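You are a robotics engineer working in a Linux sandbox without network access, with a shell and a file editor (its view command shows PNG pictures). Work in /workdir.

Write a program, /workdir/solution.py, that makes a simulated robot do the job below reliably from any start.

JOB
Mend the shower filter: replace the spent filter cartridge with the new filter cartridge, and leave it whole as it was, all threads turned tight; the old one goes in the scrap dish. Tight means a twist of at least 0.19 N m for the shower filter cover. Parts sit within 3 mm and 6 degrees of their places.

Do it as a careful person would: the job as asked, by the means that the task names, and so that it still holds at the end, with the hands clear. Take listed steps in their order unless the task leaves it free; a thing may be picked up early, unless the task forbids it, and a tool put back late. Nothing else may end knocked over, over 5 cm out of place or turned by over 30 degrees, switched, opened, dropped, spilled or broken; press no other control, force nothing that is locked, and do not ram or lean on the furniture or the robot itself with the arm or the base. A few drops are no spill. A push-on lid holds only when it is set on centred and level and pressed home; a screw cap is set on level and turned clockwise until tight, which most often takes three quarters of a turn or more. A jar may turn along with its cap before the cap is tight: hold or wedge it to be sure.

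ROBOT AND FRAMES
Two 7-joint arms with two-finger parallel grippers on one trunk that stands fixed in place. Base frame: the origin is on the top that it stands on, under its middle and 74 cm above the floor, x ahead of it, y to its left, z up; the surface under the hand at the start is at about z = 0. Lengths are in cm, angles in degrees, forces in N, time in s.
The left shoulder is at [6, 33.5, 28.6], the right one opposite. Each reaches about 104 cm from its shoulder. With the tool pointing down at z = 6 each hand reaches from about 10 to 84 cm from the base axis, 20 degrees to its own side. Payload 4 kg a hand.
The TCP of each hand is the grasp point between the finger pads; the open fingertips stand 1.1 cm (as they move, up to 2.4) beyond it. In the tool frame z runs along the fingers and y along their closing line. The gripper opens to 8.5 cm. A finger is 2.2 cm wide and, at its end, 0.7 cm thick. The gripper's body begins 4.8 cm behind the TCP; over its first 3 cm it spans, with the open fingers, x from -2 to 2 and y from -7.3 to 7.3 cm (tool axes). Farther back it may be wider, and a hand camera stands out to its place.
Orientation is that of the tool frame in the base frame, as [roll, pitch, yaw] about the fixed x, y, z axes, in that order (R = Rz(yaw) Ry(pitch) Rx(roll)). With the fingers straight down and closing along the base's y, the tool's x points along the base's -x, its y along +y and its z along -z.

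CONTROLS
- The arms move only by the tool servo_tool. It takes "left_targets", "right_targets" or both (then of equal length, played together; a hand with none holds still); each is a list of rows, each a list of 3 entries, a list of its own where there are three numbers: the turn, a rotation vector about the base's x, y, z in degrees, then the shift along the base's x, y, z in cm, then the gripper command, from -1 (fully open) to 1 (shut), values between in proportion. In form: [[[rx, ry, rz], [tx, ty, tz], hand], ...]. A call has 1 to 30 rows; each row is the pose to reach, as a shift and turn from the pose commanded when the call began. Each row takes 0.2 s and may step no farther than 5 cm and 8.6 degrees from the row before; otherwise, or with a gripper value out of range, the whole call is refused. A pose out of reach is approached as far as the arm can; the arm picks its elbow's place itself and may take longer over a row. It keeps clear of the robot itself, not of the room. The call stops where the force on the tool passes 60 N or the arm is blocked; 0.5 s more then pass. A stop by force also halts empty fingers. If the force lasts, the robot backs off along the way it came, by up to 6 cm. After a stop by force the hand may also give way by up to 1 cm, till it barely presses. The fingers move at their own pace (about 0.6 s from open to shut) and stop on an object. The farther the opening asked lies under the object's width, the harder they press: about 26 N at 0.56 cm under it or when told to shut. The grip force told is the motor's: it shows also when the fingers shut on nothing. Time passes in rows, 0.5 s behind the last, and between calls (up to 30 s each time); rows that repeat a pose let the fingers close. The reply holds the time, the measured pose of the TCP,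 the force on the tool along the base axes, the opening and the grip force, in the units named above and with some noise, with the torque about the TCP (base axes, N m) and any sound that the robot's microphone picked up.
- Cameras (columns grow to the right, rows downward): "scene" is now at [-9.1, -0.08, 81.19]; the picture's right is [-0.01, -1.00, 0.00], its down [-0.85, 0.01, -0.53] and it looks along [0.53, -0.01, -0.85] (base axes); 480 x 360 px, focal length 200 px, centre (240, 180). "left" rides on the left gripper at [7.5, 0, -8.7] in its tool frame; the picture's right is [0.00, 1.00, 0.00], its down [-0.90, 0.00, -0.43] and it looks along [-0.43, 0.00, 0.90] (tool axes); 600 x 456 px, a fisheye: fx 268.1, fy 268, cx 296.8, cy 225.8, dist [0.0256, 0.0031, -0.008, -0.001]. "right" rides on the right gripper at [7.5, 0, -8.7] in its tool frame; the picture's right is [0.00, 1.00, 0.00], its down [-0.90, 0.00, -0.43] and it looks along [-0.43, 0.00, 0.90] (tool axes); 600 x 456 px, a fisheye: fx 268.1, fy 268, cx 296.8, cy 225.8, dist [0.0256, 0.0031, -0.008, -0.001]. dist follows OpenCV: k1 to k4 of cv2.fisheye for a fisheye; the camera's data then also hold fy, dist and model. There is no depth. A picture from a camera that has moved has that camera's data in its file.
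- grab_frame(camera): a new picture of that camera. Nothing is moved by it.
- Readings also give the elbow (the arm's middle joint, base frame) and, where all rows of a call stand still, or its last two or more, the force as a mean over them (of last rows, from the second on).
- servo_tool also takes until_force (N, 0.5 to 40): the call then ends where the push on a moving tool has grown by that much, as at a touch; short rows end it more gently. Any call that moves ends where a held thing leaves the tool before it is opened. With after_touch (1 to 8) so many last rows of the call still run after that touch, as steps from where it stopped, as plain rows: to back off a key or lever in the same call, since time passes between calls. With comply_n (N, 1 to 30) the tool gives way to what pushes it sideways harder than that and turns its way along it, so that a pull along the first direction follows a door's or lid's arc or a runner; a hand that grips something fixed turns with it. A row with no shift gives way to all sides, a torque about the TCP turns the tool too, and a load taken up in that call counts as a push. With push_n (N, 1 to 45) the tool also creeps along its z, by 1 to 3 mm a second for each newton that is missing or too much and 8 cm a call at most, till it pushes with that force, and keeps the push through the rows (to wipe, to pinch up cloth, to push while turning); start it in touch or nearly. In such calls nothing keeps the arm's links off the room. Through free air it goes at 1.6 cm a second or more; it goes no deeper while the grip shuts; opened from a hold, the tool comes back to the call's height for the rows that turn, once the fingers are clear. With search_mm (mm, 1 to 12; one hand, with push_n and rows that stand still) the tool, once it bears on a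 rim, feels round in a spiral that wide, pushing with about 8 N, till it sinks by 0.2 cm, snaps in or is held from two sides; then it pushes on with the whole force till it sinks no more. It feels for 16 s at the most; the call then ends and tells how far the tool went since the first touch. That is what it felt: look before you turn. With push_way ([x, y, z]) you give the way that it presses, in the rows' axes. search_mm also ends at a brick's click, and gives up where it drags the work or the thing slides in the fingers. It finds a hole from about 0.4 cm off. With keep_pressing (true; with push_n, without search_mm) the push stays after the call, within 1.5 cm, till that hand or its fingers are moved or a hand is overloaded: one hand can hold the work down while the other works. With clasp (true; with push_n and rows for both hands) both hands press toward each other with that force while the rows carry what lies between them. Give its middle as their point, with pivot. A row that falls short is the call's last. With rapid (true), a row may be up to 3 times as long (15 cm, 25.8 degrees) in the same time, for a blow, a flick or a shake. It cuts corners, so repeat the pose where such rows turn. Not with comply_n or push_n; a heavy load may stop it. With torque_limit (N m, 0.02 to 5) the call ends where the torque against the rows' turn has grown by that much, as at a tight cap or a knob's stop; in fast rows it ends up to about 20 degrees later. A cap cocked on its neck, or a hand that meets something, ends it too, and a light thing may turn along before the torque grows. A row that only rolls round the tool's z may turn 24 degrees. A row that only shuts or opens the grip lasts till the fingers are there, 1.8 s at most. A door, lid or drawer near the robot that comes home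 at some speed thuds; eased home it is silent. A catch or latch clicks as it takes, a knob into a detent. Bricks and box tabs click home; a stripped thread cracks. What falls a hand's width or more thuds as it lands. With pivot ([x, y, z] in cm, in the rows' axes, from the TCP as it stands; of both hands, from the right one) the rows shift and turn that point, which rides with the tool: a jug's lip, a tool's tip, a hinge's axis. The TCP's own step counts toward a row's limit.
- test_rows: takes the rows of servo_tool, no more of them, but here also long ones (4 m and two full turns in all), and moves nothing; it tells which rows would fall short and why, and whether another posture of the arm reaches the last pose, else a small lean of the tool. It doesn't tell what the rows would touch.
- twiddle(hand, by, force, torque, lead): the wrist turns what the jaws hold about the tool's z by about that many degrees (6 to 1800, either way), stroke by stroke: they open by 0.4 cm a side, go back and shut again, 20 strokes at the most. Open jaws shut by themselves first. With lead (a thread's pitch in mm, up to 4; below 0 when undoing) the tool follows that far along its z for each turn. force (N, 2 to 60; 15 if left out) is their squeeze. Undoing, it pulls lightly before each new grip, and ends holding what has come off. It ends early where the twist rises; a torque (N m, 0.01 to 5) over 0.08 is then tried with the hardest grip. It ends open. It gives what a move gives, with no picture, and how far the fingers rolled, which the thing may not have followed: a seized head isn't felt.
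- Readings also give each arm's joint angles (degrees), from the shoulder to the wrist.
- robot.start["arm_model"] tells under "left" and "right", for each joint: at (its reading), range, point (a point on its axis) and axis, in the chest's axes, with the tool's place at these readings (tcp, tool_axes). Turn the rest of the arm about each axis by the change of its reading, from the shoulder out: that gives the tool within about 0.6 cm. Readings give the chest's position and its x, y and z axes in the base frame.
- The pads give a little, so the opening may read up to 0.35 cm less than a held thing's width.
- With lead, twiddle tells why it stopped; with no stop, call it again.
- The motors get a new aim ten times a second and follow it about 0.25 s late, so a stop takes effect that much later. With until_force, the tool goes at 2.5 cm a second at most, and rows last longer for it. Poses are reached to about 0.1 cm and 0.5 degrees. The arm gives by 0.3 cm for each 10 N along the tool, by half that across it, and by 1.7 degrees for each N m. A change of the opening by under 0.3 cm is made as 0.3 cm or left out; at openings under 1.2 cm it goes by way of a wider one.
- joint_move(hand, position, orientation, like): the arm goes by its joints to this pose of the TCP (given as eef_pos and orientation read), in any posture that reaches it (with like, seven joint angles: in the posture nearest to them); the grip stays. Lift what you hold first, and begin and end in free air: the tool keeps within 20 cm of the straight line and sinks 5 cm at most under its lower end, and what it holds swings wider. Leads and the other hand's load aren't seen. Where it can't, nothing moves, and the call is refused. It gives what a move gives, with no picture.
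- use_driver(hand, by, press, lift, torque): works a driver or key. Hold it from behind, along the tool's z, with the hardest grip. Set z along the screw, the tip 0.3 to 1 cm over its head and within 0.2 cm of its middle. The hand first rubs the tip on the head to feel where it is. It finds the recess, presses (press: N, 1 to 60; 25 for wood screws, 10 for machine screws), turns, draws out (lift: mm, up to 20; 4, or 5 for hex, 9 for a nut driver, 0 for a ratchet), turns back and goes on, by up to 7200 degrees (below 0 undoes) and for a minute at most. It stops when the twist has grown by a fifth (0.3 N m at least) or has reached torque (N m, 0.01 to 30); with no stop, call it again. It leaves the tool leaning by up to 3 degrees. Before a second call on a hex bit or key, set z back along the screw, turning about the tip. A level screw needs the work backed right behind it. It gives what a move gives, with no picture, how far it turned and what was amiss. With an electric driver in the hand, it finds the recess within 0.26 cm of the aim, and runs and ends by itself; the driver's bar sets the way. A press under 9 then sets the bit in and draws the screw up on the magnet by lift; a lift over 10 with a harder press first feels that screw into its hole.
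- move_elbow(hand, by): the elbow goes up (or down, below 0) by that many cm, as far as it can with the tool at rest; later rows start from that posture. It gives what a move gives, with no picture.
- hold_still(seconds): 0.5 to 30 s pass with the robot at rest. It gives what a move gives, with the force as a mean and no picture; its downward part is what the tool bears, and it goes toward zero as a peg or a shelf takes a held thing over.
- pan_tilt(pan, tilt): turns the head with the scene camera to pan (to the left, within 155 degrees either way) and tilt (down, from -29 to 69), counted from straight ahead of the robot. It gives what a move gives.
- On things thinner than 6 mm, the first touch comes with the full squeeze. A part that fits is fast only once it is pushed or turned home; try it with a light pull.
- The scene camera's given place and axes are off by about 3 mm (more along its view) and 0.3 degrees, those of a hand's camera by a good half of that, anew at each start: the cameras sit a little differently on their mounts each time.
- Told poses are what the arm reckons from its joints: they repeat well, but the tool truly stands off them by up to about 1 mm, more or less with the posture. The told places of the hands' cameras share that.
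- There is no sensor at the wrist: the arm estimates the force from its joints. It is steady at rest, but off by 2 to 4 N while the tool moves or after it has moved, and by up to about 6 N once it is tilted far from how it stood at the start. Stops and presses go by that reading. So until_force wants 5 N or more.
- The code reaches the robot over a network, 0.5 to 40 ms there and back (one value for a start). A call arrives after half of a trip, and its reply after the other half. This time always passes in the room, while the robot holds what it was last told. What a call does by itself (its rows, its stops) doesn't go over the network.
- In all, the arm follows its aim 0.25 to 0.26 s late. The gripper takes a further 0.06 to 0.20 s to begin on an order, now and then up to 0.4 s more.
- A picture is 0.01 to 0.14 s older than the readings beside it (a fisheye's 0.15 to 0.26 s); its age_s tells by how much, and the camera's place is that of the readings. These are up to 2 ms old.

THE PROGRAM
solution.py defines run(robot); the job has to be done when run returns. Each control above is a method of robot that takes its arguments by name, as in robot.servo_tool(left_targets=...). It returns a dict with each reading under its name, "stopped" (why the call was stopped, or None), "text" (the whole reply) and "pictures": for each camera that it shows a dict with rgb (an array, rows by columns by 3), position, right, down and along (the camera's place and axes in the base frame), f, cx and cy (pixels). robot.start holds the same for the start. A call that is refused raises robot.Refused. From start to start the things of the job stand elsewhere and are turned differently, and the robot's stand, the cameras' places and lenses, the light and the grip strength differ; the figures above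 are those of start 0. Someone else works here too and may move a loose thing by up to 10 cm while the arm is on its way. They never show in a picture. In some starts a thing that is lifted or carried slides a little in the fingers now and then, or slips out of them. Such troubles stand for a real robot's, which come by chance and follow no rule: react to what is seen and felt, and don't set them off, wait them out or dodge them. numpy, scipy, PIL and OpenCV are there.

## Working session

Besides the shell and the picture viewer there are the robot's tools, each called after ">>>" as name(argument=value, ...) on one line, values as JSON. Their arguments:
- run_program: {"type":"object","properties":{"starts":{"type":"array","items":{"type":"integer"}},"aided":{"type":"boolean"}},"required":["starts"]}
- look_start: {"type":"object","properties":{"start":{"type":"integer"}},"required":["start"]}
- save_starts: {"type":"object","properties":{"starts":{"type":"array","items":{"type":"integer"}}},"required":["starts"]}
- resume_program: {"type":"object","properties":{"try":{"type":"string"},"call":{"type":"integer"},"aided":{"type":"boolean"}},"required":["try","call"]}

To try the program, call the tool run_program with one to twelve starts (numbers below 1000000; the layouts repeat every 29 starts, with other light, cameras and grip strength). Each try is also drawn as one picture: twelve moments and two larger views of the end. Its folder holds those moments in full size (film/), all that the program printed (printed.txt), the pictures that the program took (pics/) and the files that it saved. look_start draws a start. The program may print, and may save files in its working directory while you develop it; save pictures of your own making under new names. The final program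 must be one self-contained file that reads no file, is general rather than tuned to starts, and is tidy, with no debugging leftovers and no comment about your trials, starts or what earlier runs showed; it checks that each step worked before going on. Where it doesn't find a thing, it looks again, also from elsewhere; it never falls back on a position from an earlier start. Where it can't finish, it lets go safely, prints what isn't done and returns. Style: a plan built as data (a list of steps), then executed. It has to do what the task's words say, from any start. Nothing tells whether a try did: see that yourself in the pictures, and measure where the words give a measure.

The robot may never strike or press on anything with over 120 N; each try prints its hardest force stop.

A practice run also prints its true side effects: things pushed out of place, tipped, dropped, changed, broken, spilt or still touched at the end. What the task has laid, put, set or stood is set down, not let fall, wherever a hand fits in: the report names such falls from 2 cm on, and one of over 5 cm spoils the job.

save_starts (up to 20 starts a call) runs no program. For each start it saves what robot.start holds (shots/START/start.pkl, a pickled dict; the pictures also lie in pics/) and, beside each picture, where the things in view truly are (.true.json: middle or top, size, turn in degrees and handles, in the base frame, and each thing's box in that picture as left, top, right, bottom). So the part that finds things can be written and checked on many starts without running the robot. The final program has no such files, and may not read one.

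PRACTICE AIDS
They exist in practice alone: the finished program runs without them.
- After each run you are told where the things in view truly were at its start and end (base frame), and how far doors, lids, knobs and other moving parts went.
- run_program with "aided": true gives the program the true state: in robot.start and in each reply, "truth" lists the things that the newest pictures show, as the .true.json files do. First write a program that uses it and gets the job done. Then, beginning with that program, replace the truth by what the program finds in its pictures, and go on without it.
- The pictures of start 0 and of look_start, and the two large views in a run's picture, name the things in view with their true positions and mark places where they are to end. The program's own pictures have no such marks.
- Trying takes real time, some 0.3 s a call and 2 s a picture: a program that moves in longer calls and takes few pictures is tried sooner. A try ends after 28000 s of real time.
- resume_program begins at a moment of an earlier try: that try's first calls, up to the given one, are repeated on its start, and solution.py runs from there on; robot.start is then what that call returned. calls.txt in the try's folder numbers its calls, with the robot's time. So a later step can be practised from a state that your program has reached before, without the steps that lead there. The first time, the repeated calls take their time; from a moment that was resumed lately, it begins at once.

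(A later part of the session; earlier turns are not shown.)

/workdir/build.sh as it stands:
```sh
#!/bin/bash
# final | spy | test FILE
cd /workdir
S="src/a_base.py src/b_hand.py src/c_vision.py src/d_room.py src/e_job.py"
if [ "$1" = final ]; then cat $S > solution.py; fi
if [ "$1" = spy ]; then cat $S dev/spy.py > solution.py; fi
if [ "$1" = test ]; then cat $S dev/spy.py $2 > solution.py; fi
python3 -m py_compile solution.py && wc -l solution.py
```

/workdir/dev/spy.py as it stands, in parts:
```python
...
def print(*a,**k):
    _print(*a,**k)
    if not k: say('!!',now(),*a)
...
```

```bash
cd /workdir && cat dev/v2.py; cat runs/065_start4028/printed.txt; cat runs/065_start4016/printed.txt
```

```text
exec(open('/workdir/dev/vw.py').read())
import os
POST={2001:(55.9,-13.6),2003:(25.3,-9.8),2006:(39.9,-19.1),2007:(19.8,19.1),2010:(55.9,-13.7),2014:(25.6,-9.7),2015:(31,-9.9),2017:(24.9,24),2021:(44.8,-24.1),2024:(25.8,-14.6),2027:(32.3,-9.7),2029:(26.1,-14.5)}
E=Eyes(None); ims=[]; lab=[]
for s,p in POST.items():
    p=at_height(p,0); best=None
    fs=sorted(glob.glob(f'runs/054_start{s}/pics/*.json'),key=lambda f:-int(os.path.basename(f).split('_')[0]))
    for f in fs[:60]:
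        if 'scene' in f: continue
        P=json.load(open(f)); d=norm((np.array(P['position'])-p)[:2])
        if d<5 or d>26 or P['position'][2]>30: continue
        P['rgb']=cv2.imread(f[:-4]+'png')[...,::-1].copy(); P['position']=np.array(P['position']); v=View(P,np.zeros(6))
        if not v.shows(p+6*UP): continue
        q,sc=E.find_post([v],SEAL,p,0.6)
        if sc>0.55: best=v,f; break
    ims.append(zoom(best[0],[],62,300,at=p+5.5*UP)); lab.append('%d %s'%(s,os.path.basename(best[1])[:3]))
mont(ims,4,'v/a.png',1,lab)
unscrew the cover and put it aside: the cover slipped out of the fingers
The filter has its new cartridge and is tight; the spent one is in the dish.
pull the seal off and put it aside: the seal slipped out of the fingers
The filter has its new cartridge and is tight; the spent one is in the dish.
```

```bash
cd /workdir && sed -e 's/^POST=.*/POST={2031:(55.9,-13.5),4002:(55.8,-13.5),4004:(25.4,-9.7),4007:(39.8,-19.1),4008:(20.1,18.9),4011:(55.6,-13.8),4016:(30.9,-9.9),4018:(25,24),4022:(45,-24.1),4025:(25.8,-15),4028:(32.4,-9.6),4030:(26.2,-14.8)}/' -e 's/runs\/054_/runs\/065_/' dev/v2.py > dev/v2b.py && python3 dev/v2b.py
```

```text
(no output)
```

View /workdir/v/a.png

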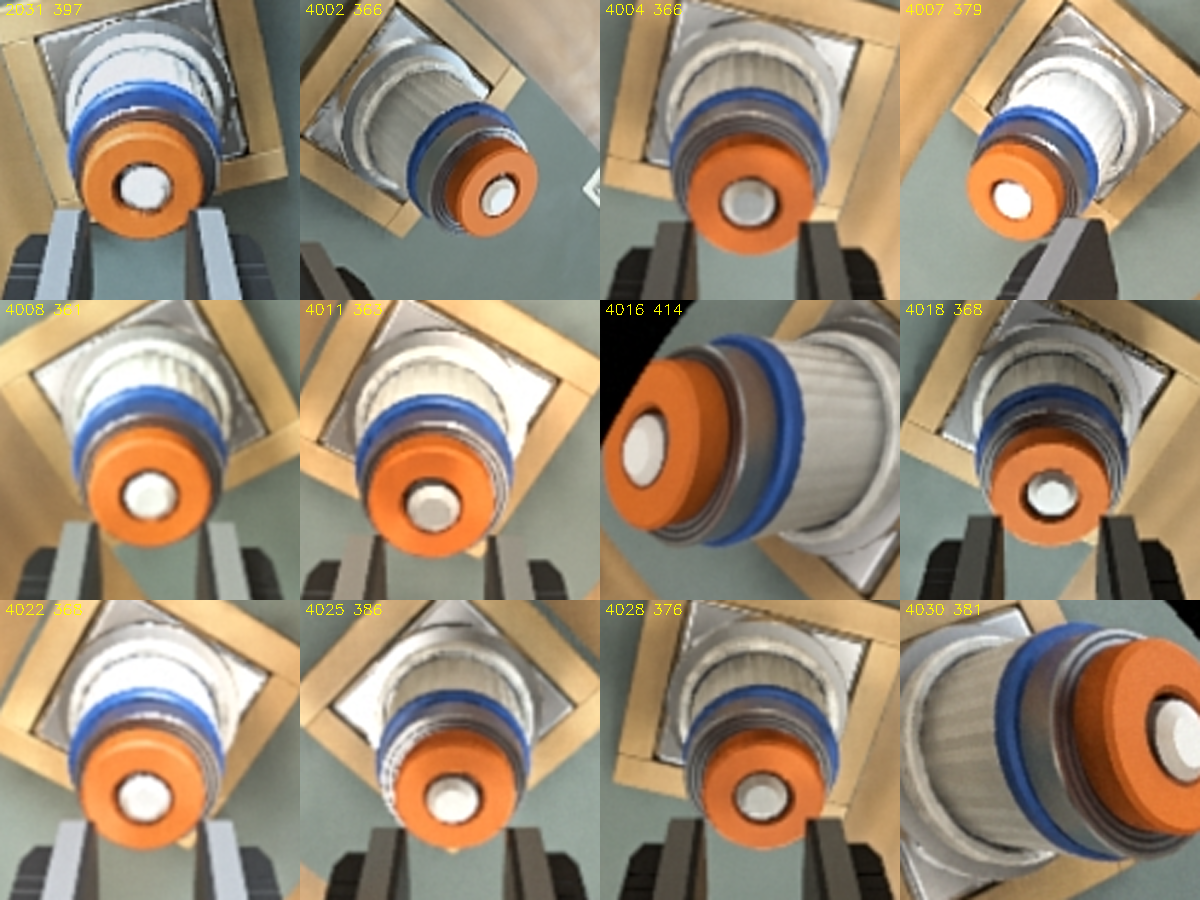

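View /workdir/runs/065_start4028/film.png

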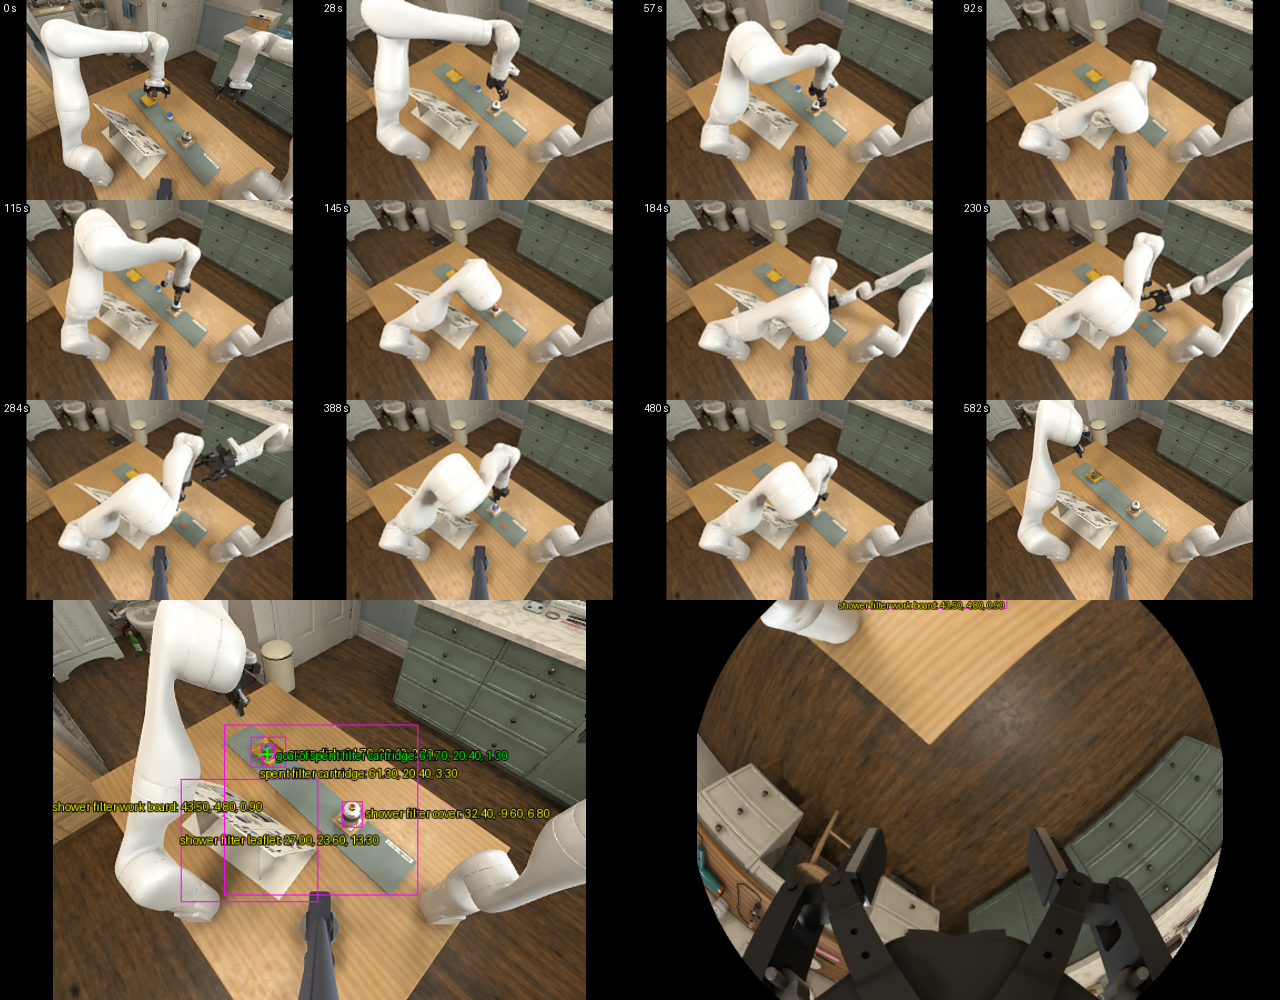

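>>> run_program(starts=[4032,4034,4039,4041,4043,4044,4046,4048,4053,4055,4056,4058])

```text
start 4032: the program ran to its end; ended at 563 s after 379 calls; force stops 0; side effects: none; picture: runs/066_start4032/film.png
truly, at the start (base frame, cm): new filter cartridge middle [40.6, 1.3, 2.9], turned -143.0 degrees; shower filter cover middle [55.8, -13.5, 6.8], turned 135.0 degrees; scrap top [25.7, 15.8, 1.3], turned 135.0 degrees; shower filter leaflet middle [33.6, -27.0, 13.3], turned 127.0 degrees; scrap dish middle [25.7, 15.8, 2.2], turned 135.0 degrees; shower filter work board middle [41.4, -2.5, 0.9], turned 135.0 degrees; shower filter base middle [55.8, -13.5, 4.8], turned 135.0 degrees
truly, at the end (base frame, cm): new filter cartridge middle [55.8, -13.6, 4.7], turned -145.0 degrees; shower filter cover middle [55.8, -13.6, 6.8], turned 165.0 degrees; spent filter cartridge middle [25.3, 15.7, 3.3], turned 175.0 degrees; scrap top [25.7, 15.7, 1.3], turned 135.0 degrees; scrap dish middle [25.7, 15.7, 2.2], turned 135.0 degrees; shower filter work board middle [41.4, -2.5, 0.9], turned 135.0 degrees
The filter has its new cartridge and is tight; the spent one is in the dish.

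start 4034: the program ran to its end; ended at 550 s after 376 calls; force stops 0; side effects: none; picture: runs/066_start4034/film.png
truly, at the start (base frame, cm): new filter cartridge middle [47.2, -1.2, 2.9], turned 36.0 degrees; shower filter cover middle [32.5, -9.8, 6.8], turned 45.0 degrees; scrap top [61.7, 20.3, 1.3], turned 45.0 degrees; shower filter work board middle [43.5, 4.6, 0.9], turned 45.0 degrees; shower filter leaflet middle [27.3, 24.9, 13.3], turned 55.0 degrees; scrap dish middle [61.7, 20.3, 2.2], turned 45.0 degrees; shower filter base middle [32.5, -9.8, 4.8], turned 45.0 degrees
truly, at the end (base frame, cm): shower filter cover middle [32.3, -9.8, 6.8], turned 78.0 degrees; spent filter cartridge middle [61.7, 19.8, 3.3], turned 50.0 degrees; scrap top [61.6, 20.3, 1.3], turned 45.0 degrees; scrap dish middle [61.6, 20.3, 2.2], turned 45.0 degrees; shower filter leaflet middle [27.3, 24.9, 13.3], turned 55.0 degrees; shower filter work board middle [43.4, 4.6, 0.9], turned 45.0 degrees
The filter has its new cartridge and is tight; the spent one is in the dish.

start 4039: the program ran to its end; ended at 590 s after 381 calls; force stops 0; side effects: none; picture: runs/066_start4039/film.png
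truly, at the start (base frame, cm): new filter cartridge middle [44.4, 2.3, 2.9], turned 74.0 degrees; shower filter cover middle [39.9, -19.0, 6.8], turned 90.0 degrees; scrap top [39.3, 23.0, 1.3], turned 90.0 degrees; shower filter base middle [39.9, -19.0, 4.8], turned 90.0 degrees; scrap dish middle [39.3, 23.0, 2.2], turned 90.0 degrees; shower filter work board middle [37.5, -1.0, 0.9], turned 90.0 degrees; shower filter leaflet middle [17.2, -2.3, 13.3], turned 94.0 degrees
truly, at the end (base frame, cm): new filter cartridge middle [39.7, -19.0, 4.7], turned 73.0 degrees; shower filter cover middle [39.7, -19.1, 6.8], turned 119.0 degrees; spent filter cartridge middle [39.4, 22.8, 3.3], turned -155.0 degrees; scrap top [39.2, 22.9, 1.3], turned 90.0 degrees; scrap dish middle [39.2, 22.9, 2.2], turned 90.0 degrees; shower filter leaflet middle [17.2, -2.3, 13.3], turned 94.0 degrees; shower filter work board middle [37.3, -1.0, 0.9], turned 90.0 degrees; shower filter base middle [39.7, -19.1, 4.8], turned 89.0 degrees
The filter has its new cartridge and is tight; the spent one is in the dish.

start 4041: the program ran to its end; ended at 574 s after 380 calls; force stops 0; side effects: none; picture: runs/066_start4041/film.png
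truly, at the start (base frame, cm): new filter cartridge middle [28.1, 1.9, 2.9], turned 37.0 degrees; shower filter cover middle [25.1, 24.0, 6.8], turned -90.0 degrees; scrap top [25.7, -18.0, 1.3], turned -90.0 degrees; shower filter leaflet middle [50.5, 1.5, 13.3], turned -103.0 degrees; shower filter work board middle [27.5, 6.0, 0.9], turned -90.0 degrees; scrap dish middle [25.7, -18.0, 2.2], turned -90.0 degrees; shower filter base middle [25.1, 24.0, 4.8], turned -90.0 degrees
truly, at the end (base frame, cm): new filter cartridge middle [25.0, 24.0, 4.7], turned 36.0 degrees; shower filter cover middle [25.0, 23.9, 6.8], turned -63.0 degrees; spent filter cartridge middle [25.2, -18.5, 3.3], turned -64.0 degrees; scrap top [25.6, -18.1, 1.3], turned -90.0 degrees; scrap dish middle [25.6, -18.1, 2.2], turned -90.0 degrees
The filter has its new cartridge and is tight; the spent one is in the dish.

start 4043: the program ran to its end; ended at 598 s after 408 calls; force stops 0; side effects: none; picture: runs/066_start4043/film.png
truly, at the start (base frame, cm): new filter cartridge middle [42.9, 0.7, 2.9], turned 15.0 degrees; shower filter cover middle [55.8, -13.5, 6.8], turned 135.0 degrees; scrap top [25.7, 15.8, 1.3], turned 135.0 degrees; shower filter leaflet middle [28.4, -26.4, 13.3], turned 143.0 degrees; shower filter work board middle [41.4, -2.5, 0.9], turned 135.0 degrees; scrap dish middle [25.7, 15.8, 2.2], turned 135.0 degrees; shower filter base middle [55.8, -13.5, 4.8], turned 135.0 degrees
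truly, at the end (base frame, cm): new filter cartridge middle [56.0, -13.7, 4.7], turned 13.0 degrees; shower filter cover middle [56.0, -13.7, 6.8], turned 166.0 degrees; spent filter cartridge middle [25.2, 16.4, 3.3], turned -140.0 degrees; scrap top [25.8, 15.6, 1.3], turned 135.0 degrees; scrap dish middle [25.8, 15.6, 2.2], turned 135.0 degrees; shower filter work board middle [41.5, -2.6, 0.9], turned 135.0 degrees; shower filter leaflet middle [28.4, -26.4, 13.3], turned 143.0 degrees
put the seal back: the seal slipped out of the fingers
The filter has its new cartridge and is tight; the spent one is in the dish.

start 4044: the program ran to its end; ended at 561 s after 379 calls; force stops 0; side effects: none; picture: runs/066_start4044/film.png
truly, at the start (base frame, cm): new filter cartridge middle [33.2, 0.5, 2.9], turned -127.0 degrees; shower filter cover middle [25.4, -9.8, 6.8], turned 45.0 degrees; scrap top [54.7, 20.3, 1.3], turned 45.0 degrees; shower filter leaflet middle [28.9, 25.8, 13.3], turned 48.0 degrees; scrap dish middle [54.7, 20.3, 2.2], turned 45.0 degrees; shower filter work board middle [36.4, 4.6, 0.9], turned 45.0 degrees; shower filter base middle [25.4, -9.8, 4.8], turned 45.0 degrees
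truly, at the end (base frame, cm): shower filter cover middle [25.3, -9.9, 6.8], turned 101.0 degrees; spent filter cartridge middle [54.6, 19.8, 3.3], turned 49.0 degrees; scrap top [54.6, 20.2, 1.3], turned 45.0 degrees; scrap dish middle [54.6, 20.2, 2.2], turned 45.0 degrees; shower filter leaflet middle [28.9, 25.8, 13.3], turned 48.0 degrees; shower filter work board middle [36.4, 4.6, 0.9], turned 45.0 degrees
The filter has its new cartridge and is tight; the spent one is in the dish.

start 4046: the program ran to its end; ended at 642 s after 428 calls; force stops 0; side effects: none; picture: runs/066_start4046/film.png
truly, at the start (base frame, cm): new filter cartridge middle [24.2, 16.4, 2.9], turned 68.0 degrees; shower filter cover middle [25.1, 24.0, 6.8], turned -90.0 degrees; scrap top [25.7, -18.0, 1.3], turned -90.0 degrees; shower filter leaflet middle [53.5, 9.7, 13.3], turned -105.0 degrees; shower filter work board middle [27.5, 6.0, 0.9], turned -90.0 degrees; shower filter base middle [25.1, 24.0, 4.8], turned -90.0 degrees; scrap dish middle [25.7, -18.0, 2.2], turned -90.0 degrees
truly, at the end (base frame, cm): new filter cartridge middle [25.1, 24.0, 4.7], turned 73.0 degrees; shower filter cover middle [25.1, 24.0, 6.8], turned -65.0 degrees; spent filter cartridge middle [25.3, -17.7, 3.3], turned -64.0 degrees; scrap top [25.7, -18.0, 1.3], turned -90.0 degrees; scrap dish middle [25.7, -18.0, 2.2], turned -90.0 degrees
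fit the new cartridge: the new cartridge slipped out of the fingers
The filter has its new cartridge and is tight; the spent one is in the dish.

start 4048: the program ran to its end; ended at 665 s after 436 calls; force stops 0; side effects: none; picture: runs/066_start4048/film.png
truly, at the start (base frame, cm): new filter cartridge middle [48.1, 2.4, 2.9], turned -102.0 degrees; shower filter cover middle [44.9, -24.0, 6.8], turned 90.0 degrees; scrap top [44.3, 18.0, 1.3], turned 90.0 degrees; shower filter base middle [44.9, -24.0, 4.8], turned 90.0 degrees; shower filter work board middle [42.5, -6.0, 0.9], turned 90.0 degrees; scrap dish middle [44.3, 18.0, 2.2], turned 90.0 degrees; shower filter leaflet middle [17.4, -1.9, 13.3], turned 91.0 degrees
truly, at the end (base frame, cm): new filter cartridge middle [45.0, -24.0, 4.7], turned -99.0 degrees; shower filter cover middle [45.0, -24.0, 6.8], turned 113.0 degrees; spent filter cartridge middle [44.8, 17.7, 3.3], turned -154.0 degrees; scrap top [44.4, 18.0, 1.3], turned 90.0 degrees; scrap dish middle [44.4, 18.0, 2.2], turned 90.0 degrees; shower filter leaflet middle [17.4, -1.9, 13.3], turned 91.0 degrees; shower filter work board middle [42.6, -6.0, 0.9], turned 90.0 degrees
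take the screen off and put it aside: the sediment screen slipped out of the fingers
The filter has its new cartridge and is tight; the spent one is in the dish.

start 4053: the program ran to its end; ended at 618 s after 424 calls; force stops 0; side effects: none; picture: runs/066_start4053/film.png
truly, at the start (base frame, cm): new filter cartridge middle [36.9, -18.9, 2.9], turned 124.0 degrees; shower filter cover middle [26.0, -14.9, 6.8], turned 0.0 degrees; scrap top [68.0, -14.3, 1.3], turned 0.0 degrees; shower filter leaflet middle [37.7, 9.0, 13.3], turned -4.0 degrees; shower filter work board middle [44.0, -12.5, 0.9], turned 0.0 degrees; scrap dish middle [68.0, -14.3, 2.2], turned 0.0 degrees; shower filter base middle [26.0, -14.9, 4.8], turned 0.0 degrees
truly, at the end (base frame, cm): shower filter cover middle [26.0, -14.6, 6.8], turned 55.0 degrees; spent filter cartridge middle [68.0, -14.1, 3.3], turned -110.0 degrees; scrap top [68.0, -14.2, 1.3], turned 0.0 degrees; scrap dish middle [68.0, -14.2, 2.2], turned 0.0 degrees; shower filter work board middle [44.0, -12.3, 0.9], turned 0.0 degrees; shower filter leaflet middle [37.7, 9.0, 13.3], turned -4.0 degrees
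put the seal back: the seal slid in the fingers
The filter has its new cartridge and is tight; the spent one is in the dish.

start 4055: the program ran to its end; ended at 587 s after 405 calls; force stops 0; side effects: none; picture: runs/066_start4055/film.png
truly, at the start (base frame, cm): new filter cartridge middle [50.3, -2.2, 2.9], turned -20.0 degrees; shower filter cover middle [55.8, -13.5, 6.8], turned 135.0 degrees; scrap top [25.7, 15.8, 1.3], turned 135.0 degrees; shower filter leaflet middle [34.4, -28.6, 13.3], turned 144.0 degrees; shower filter base middle [55.8, -13.5, 4.8], turned 135.0 degrees; shower filter work board middle [41.4, -2.5, 0.9], turned 135.0 degrees; scrap dish middle [25.7, 15.8, 2.2], turned 135.0 degrees
truly, at the end (base frame, cm): new filter cartridge middle [56.1, -13.7, 4.7], turned -21.0 degrees; shower filter cover middle [56.1, -13.7, 6.8], turned 165.0 degrees; spent filter cartridge middle [26.5, 15.6, 3.3], turned -155.0 degrees; scrap top [25.9, 15.6, 1.3], turned 135.0 degrees; scrap dish middle [25.9, 15.6, 2.2], turned 135.0 degrees; shower filter work board middle [41.6, -2.7, 0.9], turned 135.0 degrees
The filter has its new cartridge and is tight; the spent one is in the dish.

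start 4056: the program ran to its end; ended at 597 s after 396 calls; force stops 0; side effects: none; picture: runs/066_start4056/film.png
truly, at the start (base frame, cm): new filter cartridge middle [42.7, -11.0, 2.9], turned 2.0 degrees; shower filter cover middle [26.0, -14.9, 6.8], turned 0.0 degrees; scrap top [68.0, -14.3, 1.3], turned 0.0 degrees; shower filter leaflet middle [45.6, 10.3, 13.3], turned -10.0 degrees; shower filter work board middle [44.0, -12.5, 0.9], turned 0.0 degrees; shower filter base middle [26.0, -14.9, 4.8], turned 0.0 degrees; scrap dish middle [68.0, -14.3, 2.2], turned 0.0 degrees
truly, at the end (base frame, cm): shower filter cover middle [25.9, -14.8, 6.8], turned 57.0 degrees; spent filter cartridge middle [68.3, -14.7, 3.3], turned -2.0 degrees; scrap top [67.9, -14.3, 1.3], turned 0.0 degrees; scrap dish middle [67.9, -14.3, 2.2], turned 0.0 degrees; shower filter leaflet middle [45.6, 10.3, 13.3], turned -10.0 degrees; shower filter work board middle [43.9, -12.4, 0.9], turned 0.0 degrees
fit the new cartridge: the new cartridge is not as it was seen before
The filter has its new cartridge and is tight; the spent one is in the dish.

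start 4058: the program ran to its end; ended at 595 s after 382 calls; force stops 0; side effects: none; picture: runs/066_start4058/film.png
truly, at the start (base frame, cm): new filter cartridge middle [21.9, -3.4, 2.9], turned -151.0 degrees; shower filter cover middle [25.1, 24.0, 6.8], turned -90.0 degrees; scrap top [25.7, -18.0, 1.3], turned -90.0 degrees; shower filter leaflet middle [52.8, 0.4, 13.3], turned -101.0 degrees; shower filter work board middle [27.5, 6.0, 0.9], turned -90.0 degrees; shower filter base middle [25.1, 24.0, 4.8], turned -90.0 degrees; scrap dish middle [25.7, -18.0, 2.2], turned -90.0 degrees
truly, at the end (base frame, cm): new filter cartridge middle [25.4, 23.9, 4.7], turned -152.0 degrees; shower filter cover middle [25.4, 23.9, 6.8], turned -50.0 degrees; spent filter cartridge middle [25.7, -17.8, 3.3], turned -64.0 degrees; scrap top [25.8, -18.1, 1.3], turned -90.0 degrees; scrap dish middle [25.8, -18.1, 2.2], turned -90.0 degrees
The filter has its new cartridge and is tight; the spent one is in the dish.
```

```bash
cd /workdir && ls -t dev | head -20; cat runs/056_start2007/printed.txt; cmp solution.py dev/final_065.py && echo same
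```

```text
v2b.py
final_065.py
t_shift.py
final_059.py
scene_eval.py
v3.py
v2.py
final_054.py
t_drop.py
t_stale.py
v1.py
t_askew.py
spy.py
tip.py
t_tight3.py
t_tight2.py
t_tight.py
sits2.py
sits.py
final_041.py
after the torque-limited stroke: stopped in row 3 (right hand): the torque grew by the amount asked; the commanded pose is now the measured one [-0.21, 0.03, -0.14]
finishing turn (0.43, 88.3, [115.0])
undoing (-0.12, 89.7, [116.0])
undoing (-0.35, 91.2, [118.0])
undoing (-0.46, 93.1, [120.0])
undoing (-0.31, 95.1, [122.0])
undoing (-0.46, 97.0, [124.0])
undoing (-0.24, 99.3, [126.0])
undoing (-0.11, 101.4, [128.0])
undoing (-0.19, 103.4, [130.0])
undoing (-0.23, 105.4, [132.0])
same
```

```bash
cd /workdir && sed -e 's/^POST=.*/POST={4032:(55.8,-13.6),4034:(32.3,-9.8),4039:(39.7,-19.1),4041:(25,23.9),4043:(56,-13.7),4044:(25.3,-9.9),4046:(25.1,24),4048:(45,-24),4053:(26,-14.6),4055:(56.1,-13.7),4056:(25.9,-14.8),4058:(25.4,23.9)}/' -e 's/runs\/054_/runs\/066_/' dev/v2.py > dev/v2b.py && python3 dev/v2b.py; cat dev/t_tight3.py; tail -32 runs/065_start4028/calls.txt; echo; tail -32 runs/066_start4046/calls.txt; echo; tail -30 runs/054_start2007/calls.txt; head -3 runs/056_start2007/calls.txt
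```

```text
# ---- cover only; the first tightening is cut short
N=[0]; _stroke=Job.stroke
def stroke(s,angle,*a,**k):
    if s.step=='screw' and angle<0 and N[0]<5:
        N[0]+=1
        if N[0]>1+int(s.bench.direction>20): s.threaded=np.clip(s.threaded-angle,0,THREAD_ANGLE); return False
    return _stroke(s,angle,*a,**k)
Job.stroke=stroke
PLAN[1:]=[("unscrew",COVER,(Job.unscrew,Job.put_aside)),("screw",COVER,(*FIT,Job.tighten))]
359 519.3 s grab_frame
360 521.2 s servo_tool
361 522.3 s servo_tool
362 523.9 s servo_tool
363 528.2 s servo_tool
364 529.3 s servo_tool
365 533.8 s servo_tool
366 535.5 s servo_tool
367 539.8 s servo_tool
368 540.7 s servo_tool
369 545.1 s servo_tool
370 546.5 s servo_tool
371 550.9 s servo_tool
372 552.0 s servo_tool
373 556.4 s servo_tool
374 558.1 s servo_tool
375 562.4 s servo_tool
376 563.3 s servo_tool
377 566.1 s servo_tool
378 567.7 s servo_tool
379 568.5 s servo_tool
380 569.6 s servo_tool
381 570.6 s servo_tool
382 571.5 s servo_tool
383 572.5 s servo_tool
384 574.0 s servo_tool
385 575.9 s servo_tool
386 576.6 s servo_tool
387 579.4 s servo_tool
388 580.5 s servo_tool
389 580.5 s grab_frame
390 582.4 s servo_tool

397 571.3 s servo_tool
398 572.9 s servo_tool
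399 577.6 s servo_tool
400 578.5 s servo_tool
401 583.2 s servo_tool
402 584.9 s servo_tool
403 589.5 s servo_tool
404 590.4 s servo_tool
405 595.3 s servo_tool
406 597.3 s servo_tool
407 602.0 s servo_tool
408 602.9 s servo_tool
409 607.5 s servo_tool
410 609.1 s servo_tool
411 613.8 s servo_tool
412 614.8 s servo_tool
413 617.6 s servo_tool
414 619.0 s servo_tool
415 619.9 s servo_tool
416 621.0 s servo_tool
417 622.0 s servo_tool
418 623.1 s servo_tool
419 624.0 s servo_tool
420 625.4 s servo_tool
421 627.3 s servo_tool
422 628.0 s servo_tool
423 631.0 s servo_tool
424 632.1 s servo_tool
425 632.1 s grab_frame
426 635.0 s servo_tool
427 640.9 s joint_move
428 641.9 s servo_tool

406 571.5 s servo_tool
407 572.4 s servo_tool
408 577.0 s servo_tool
409 578.6 s servo_tool
410 583.2 s servo_tool
411 584.1 s servo_tool
412 588.6 s servo_tool
413 590.2 s servo_tool
414 594.7 s servo_tool
415 595.6 s servo_tool
416 600.2 s servo_tool
417 601.8 s servo_tool
418 606.3 s servo_tool
419 607.2 s servo_tool
420 610.0 s servo_tool
421 611.4 s servo_tool
422 612.3 s servo_tool
423 613.4 s servo_tool
424 614.5 s servo_tool
425 615.6 s servo_tool
426 616.5 s servo_tool
427 617.8 s servo_tool
428 619.8 s servo_tool
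429 620.5 s servo_tool
430 623.2 s servo_tool
431 624.4 s servo_tool
432 624.4 s grab_frame
433 627.0 s servo_tool
434 633.7 s joint_move
435 634.6 s servo_tool
1 2.5 s servo_tool
2 6.6 s servo_tool
3 7.7 s pan_tilt
```

View /workdir/v/a.png

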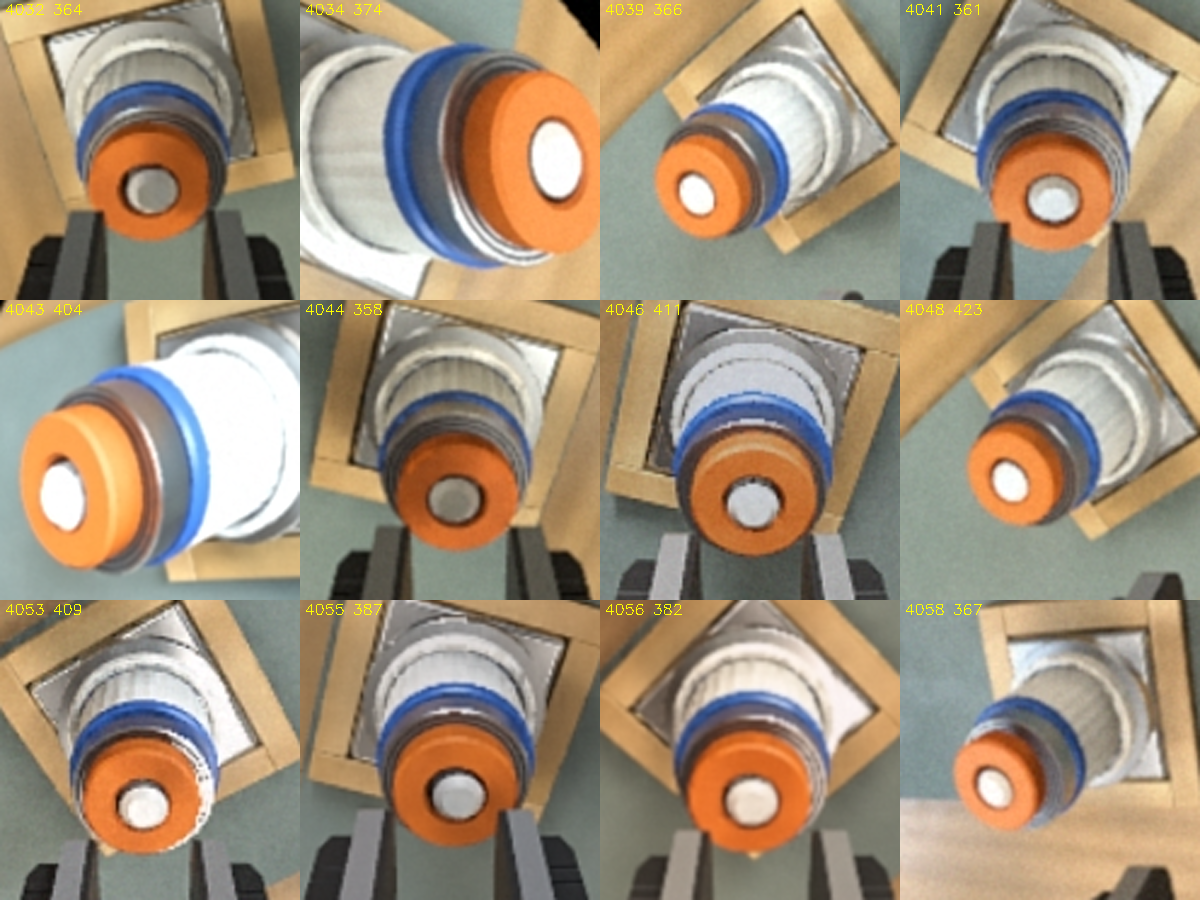

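```bash
cd /workdir && cat > solution.py <<'E'
def run(robot):
    s = robot.start
    for side in ("left", "right"):
        print(side, "gap", s[side + "_finger_gap"], "torque", s[side + "_ft_torque"], "pos", s[side + "_eef_pos"])
E
```

```text
(no output)
```

>>> resume_program(try="runs/065_start4028", call=380)

```text
start 4028: the program ran to its end; ended at 570 s after 0 calls; force stops 0; side effects: sf cover is still touched; picture: runs/067_start4028/film.png
truly, at the start (base frame, cm): new filter cartridge middle [48.6, 1.7, 2.9], turned -55.0 degrees; shower filter cover middle [32.5, -9.8, 6.8], turned 45.0 degrees; scrap top [61.7, 20.3, 1.3], turned 45.0 degrees; shower filter work board middle [43.5, 4.6, 0.9], turned 45.0 degrees; shower filter leaflet middle [27.0, 23.6, 13.3], turned 56.0 degrees; scrap dish middle [61.7, 20.3, 2.2], turned 45.0 degrees; shower filter base middle [32.5, -9.8, 4.8], turned 45.0 degrees
truly, at the end (base frame, cm): new filter cartridge middle [32.4, -9.7, 4.7], turned -57.0 degrees; shower filter cover middle [32.4, -9.6, 6.8], turned -58.0 degrees; spent filter cartridge middle [61.3, 20.4, 3.3], turned 55.0 degrees; scrap top [61.7, 20.4, 1.3], turned 45.0 degrees; shower filter base middle [32.4, -9.6, 4.8], turned 44.0 degrees; shower filter work board middle [43.5, 4.8, 0.9], turned 45.0 degrees; shower filter leaflet middle [27.0, 23.6, 13.3], turned 56.0 degrees; scrap dish middle [61.7, 20.4, 2.2], turned 45.0 degrees
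left gap 5.71 torque [-0.33, 0.17, 0.62] pos [32.49, -9.66, 7.36]
right gap 8.0 torque [-0.03, 0.08, 0.12] pos [29.92, -57.96, 38.07]
```

>>> resume_program(try="runs/066_start4046", call=416)

```text
start 4046: the program ran to its end; ended at 621 s after 0 calls; force stops 0; side effects: sf cover is still touched; picture: runs/068_start4046/film.png
truly, at the start (base frame, cm): new filter cartridge middle [24.2, 16.4, 2.9], turned 68.0 degrees; shower filter cover middle [25.1, 24.0, 6.8], turned -90.0 degrees; scrap top [25.7, -18.0, 1.3], turned -90.0 degrees; shower filter leaflet middle [53.5, 9.7, 13.3], turned -105.0 degrees; shower filter work board middle [27.5, 6.0, 0.9], turned -90.0 degrees; shower filter base middle [25.1, 24.0, 4.8], turned -90.0 degrees; scrap dish middle [25.7, -18.0, 2.2], turned -90.0 degrees
truly, at the end (base frame, cm): new filter cartridge middle [25.1, 24.0, 4.7], turned 73.0 degrees; shower filter cover middle [25.1, 24.0, 6.8], turned -65.0 degrees; spent filter cartridge middle [25.3, -17.7, 3.3], turned -64.0 degrees; scrap top [25.7, -18.0, 1.3], turned -90.0 degrees; shower filter base middle [25.1, 24.0, 4.8], turned -91.0 degrees; shower filter work board middle [27.5, 6.0, 0.9], turned -90.0 degrees; shower filter leaflet middle [53.5, 9.7, 13.3], turned -105.0 degrees; scrap dish middle [25.7, -18.0, 2.2], turned -90.0 degrees
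left gap 8.0 torque [-0.02, -0.09, -0.2] pos [29.94, 58.02, 38.0]
right gap 5.76 torque [-0.04, -0.16, 0.59] pos [25.08, 24.01, 7.42]
```

```bash
cd /workdir && ./build.sh final && cmp solution.py dev/final_065.py && echo "final restored" && grep -n "#" solution.py | grep -v -- "----" 
```

```text
1688 solution.py
final restored
124:WRIST = 31.0                # from the TCP to the wrist
125:SPAN = (27.5, 72.5)         # how near to the shoulder the wrist can be, and how far from it
346:# Middle and spread of log(red / green), log(blue / green) and log(brightness).
370:# The corners of each turned shape from top to foot: radius, height over its
371:# middle, and the colour of the face that follows (None if it tells nothing).
381:# A loose part counts as seen from this match on, or DOUBT less where it is expected.
415:        hue -= colour_cast(hue) * np.clip((252 - rgb.min(2, keepdims=True)) / 25, 0, 1)     # glare has no tint
752:        self.easel = self.place(0.0, 10.0), direction, 16.0     # its lower edge, and by how much it may be off
852:    TWIST = 0.4     # N m; twice what counts as tight
861:        self.held = None        # the part in the worker's fingers
862:        self.in_hand = None     # its pose in the tool's axes
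863:        self.mark = None        # where the camera saw it in a good grip; None in a poor one
864:        self.threaded = THREAD_ANGLE    # how far the cover is turned in
865:        self.missing = None     # a part that has to be found again
866:        self.askew = False      # whether the base seems to have been knocked out of its seat
867:        self.blocked = False    # whether the worker has met something that was not expected there
868:        self.wrong = []         # places where something else looked like the part sought
1468:            hand.go(hand.shifted(0 * UP, -16), rest=0, pressing=True)   # the wrist springs back after a stop
1480:            self.threaded = 4 * self.STROKE     # it is stuck somewhere, so undo more than the whole thread
1605:            with suppress(Trouble):     # a part that slides now meets the post early
```

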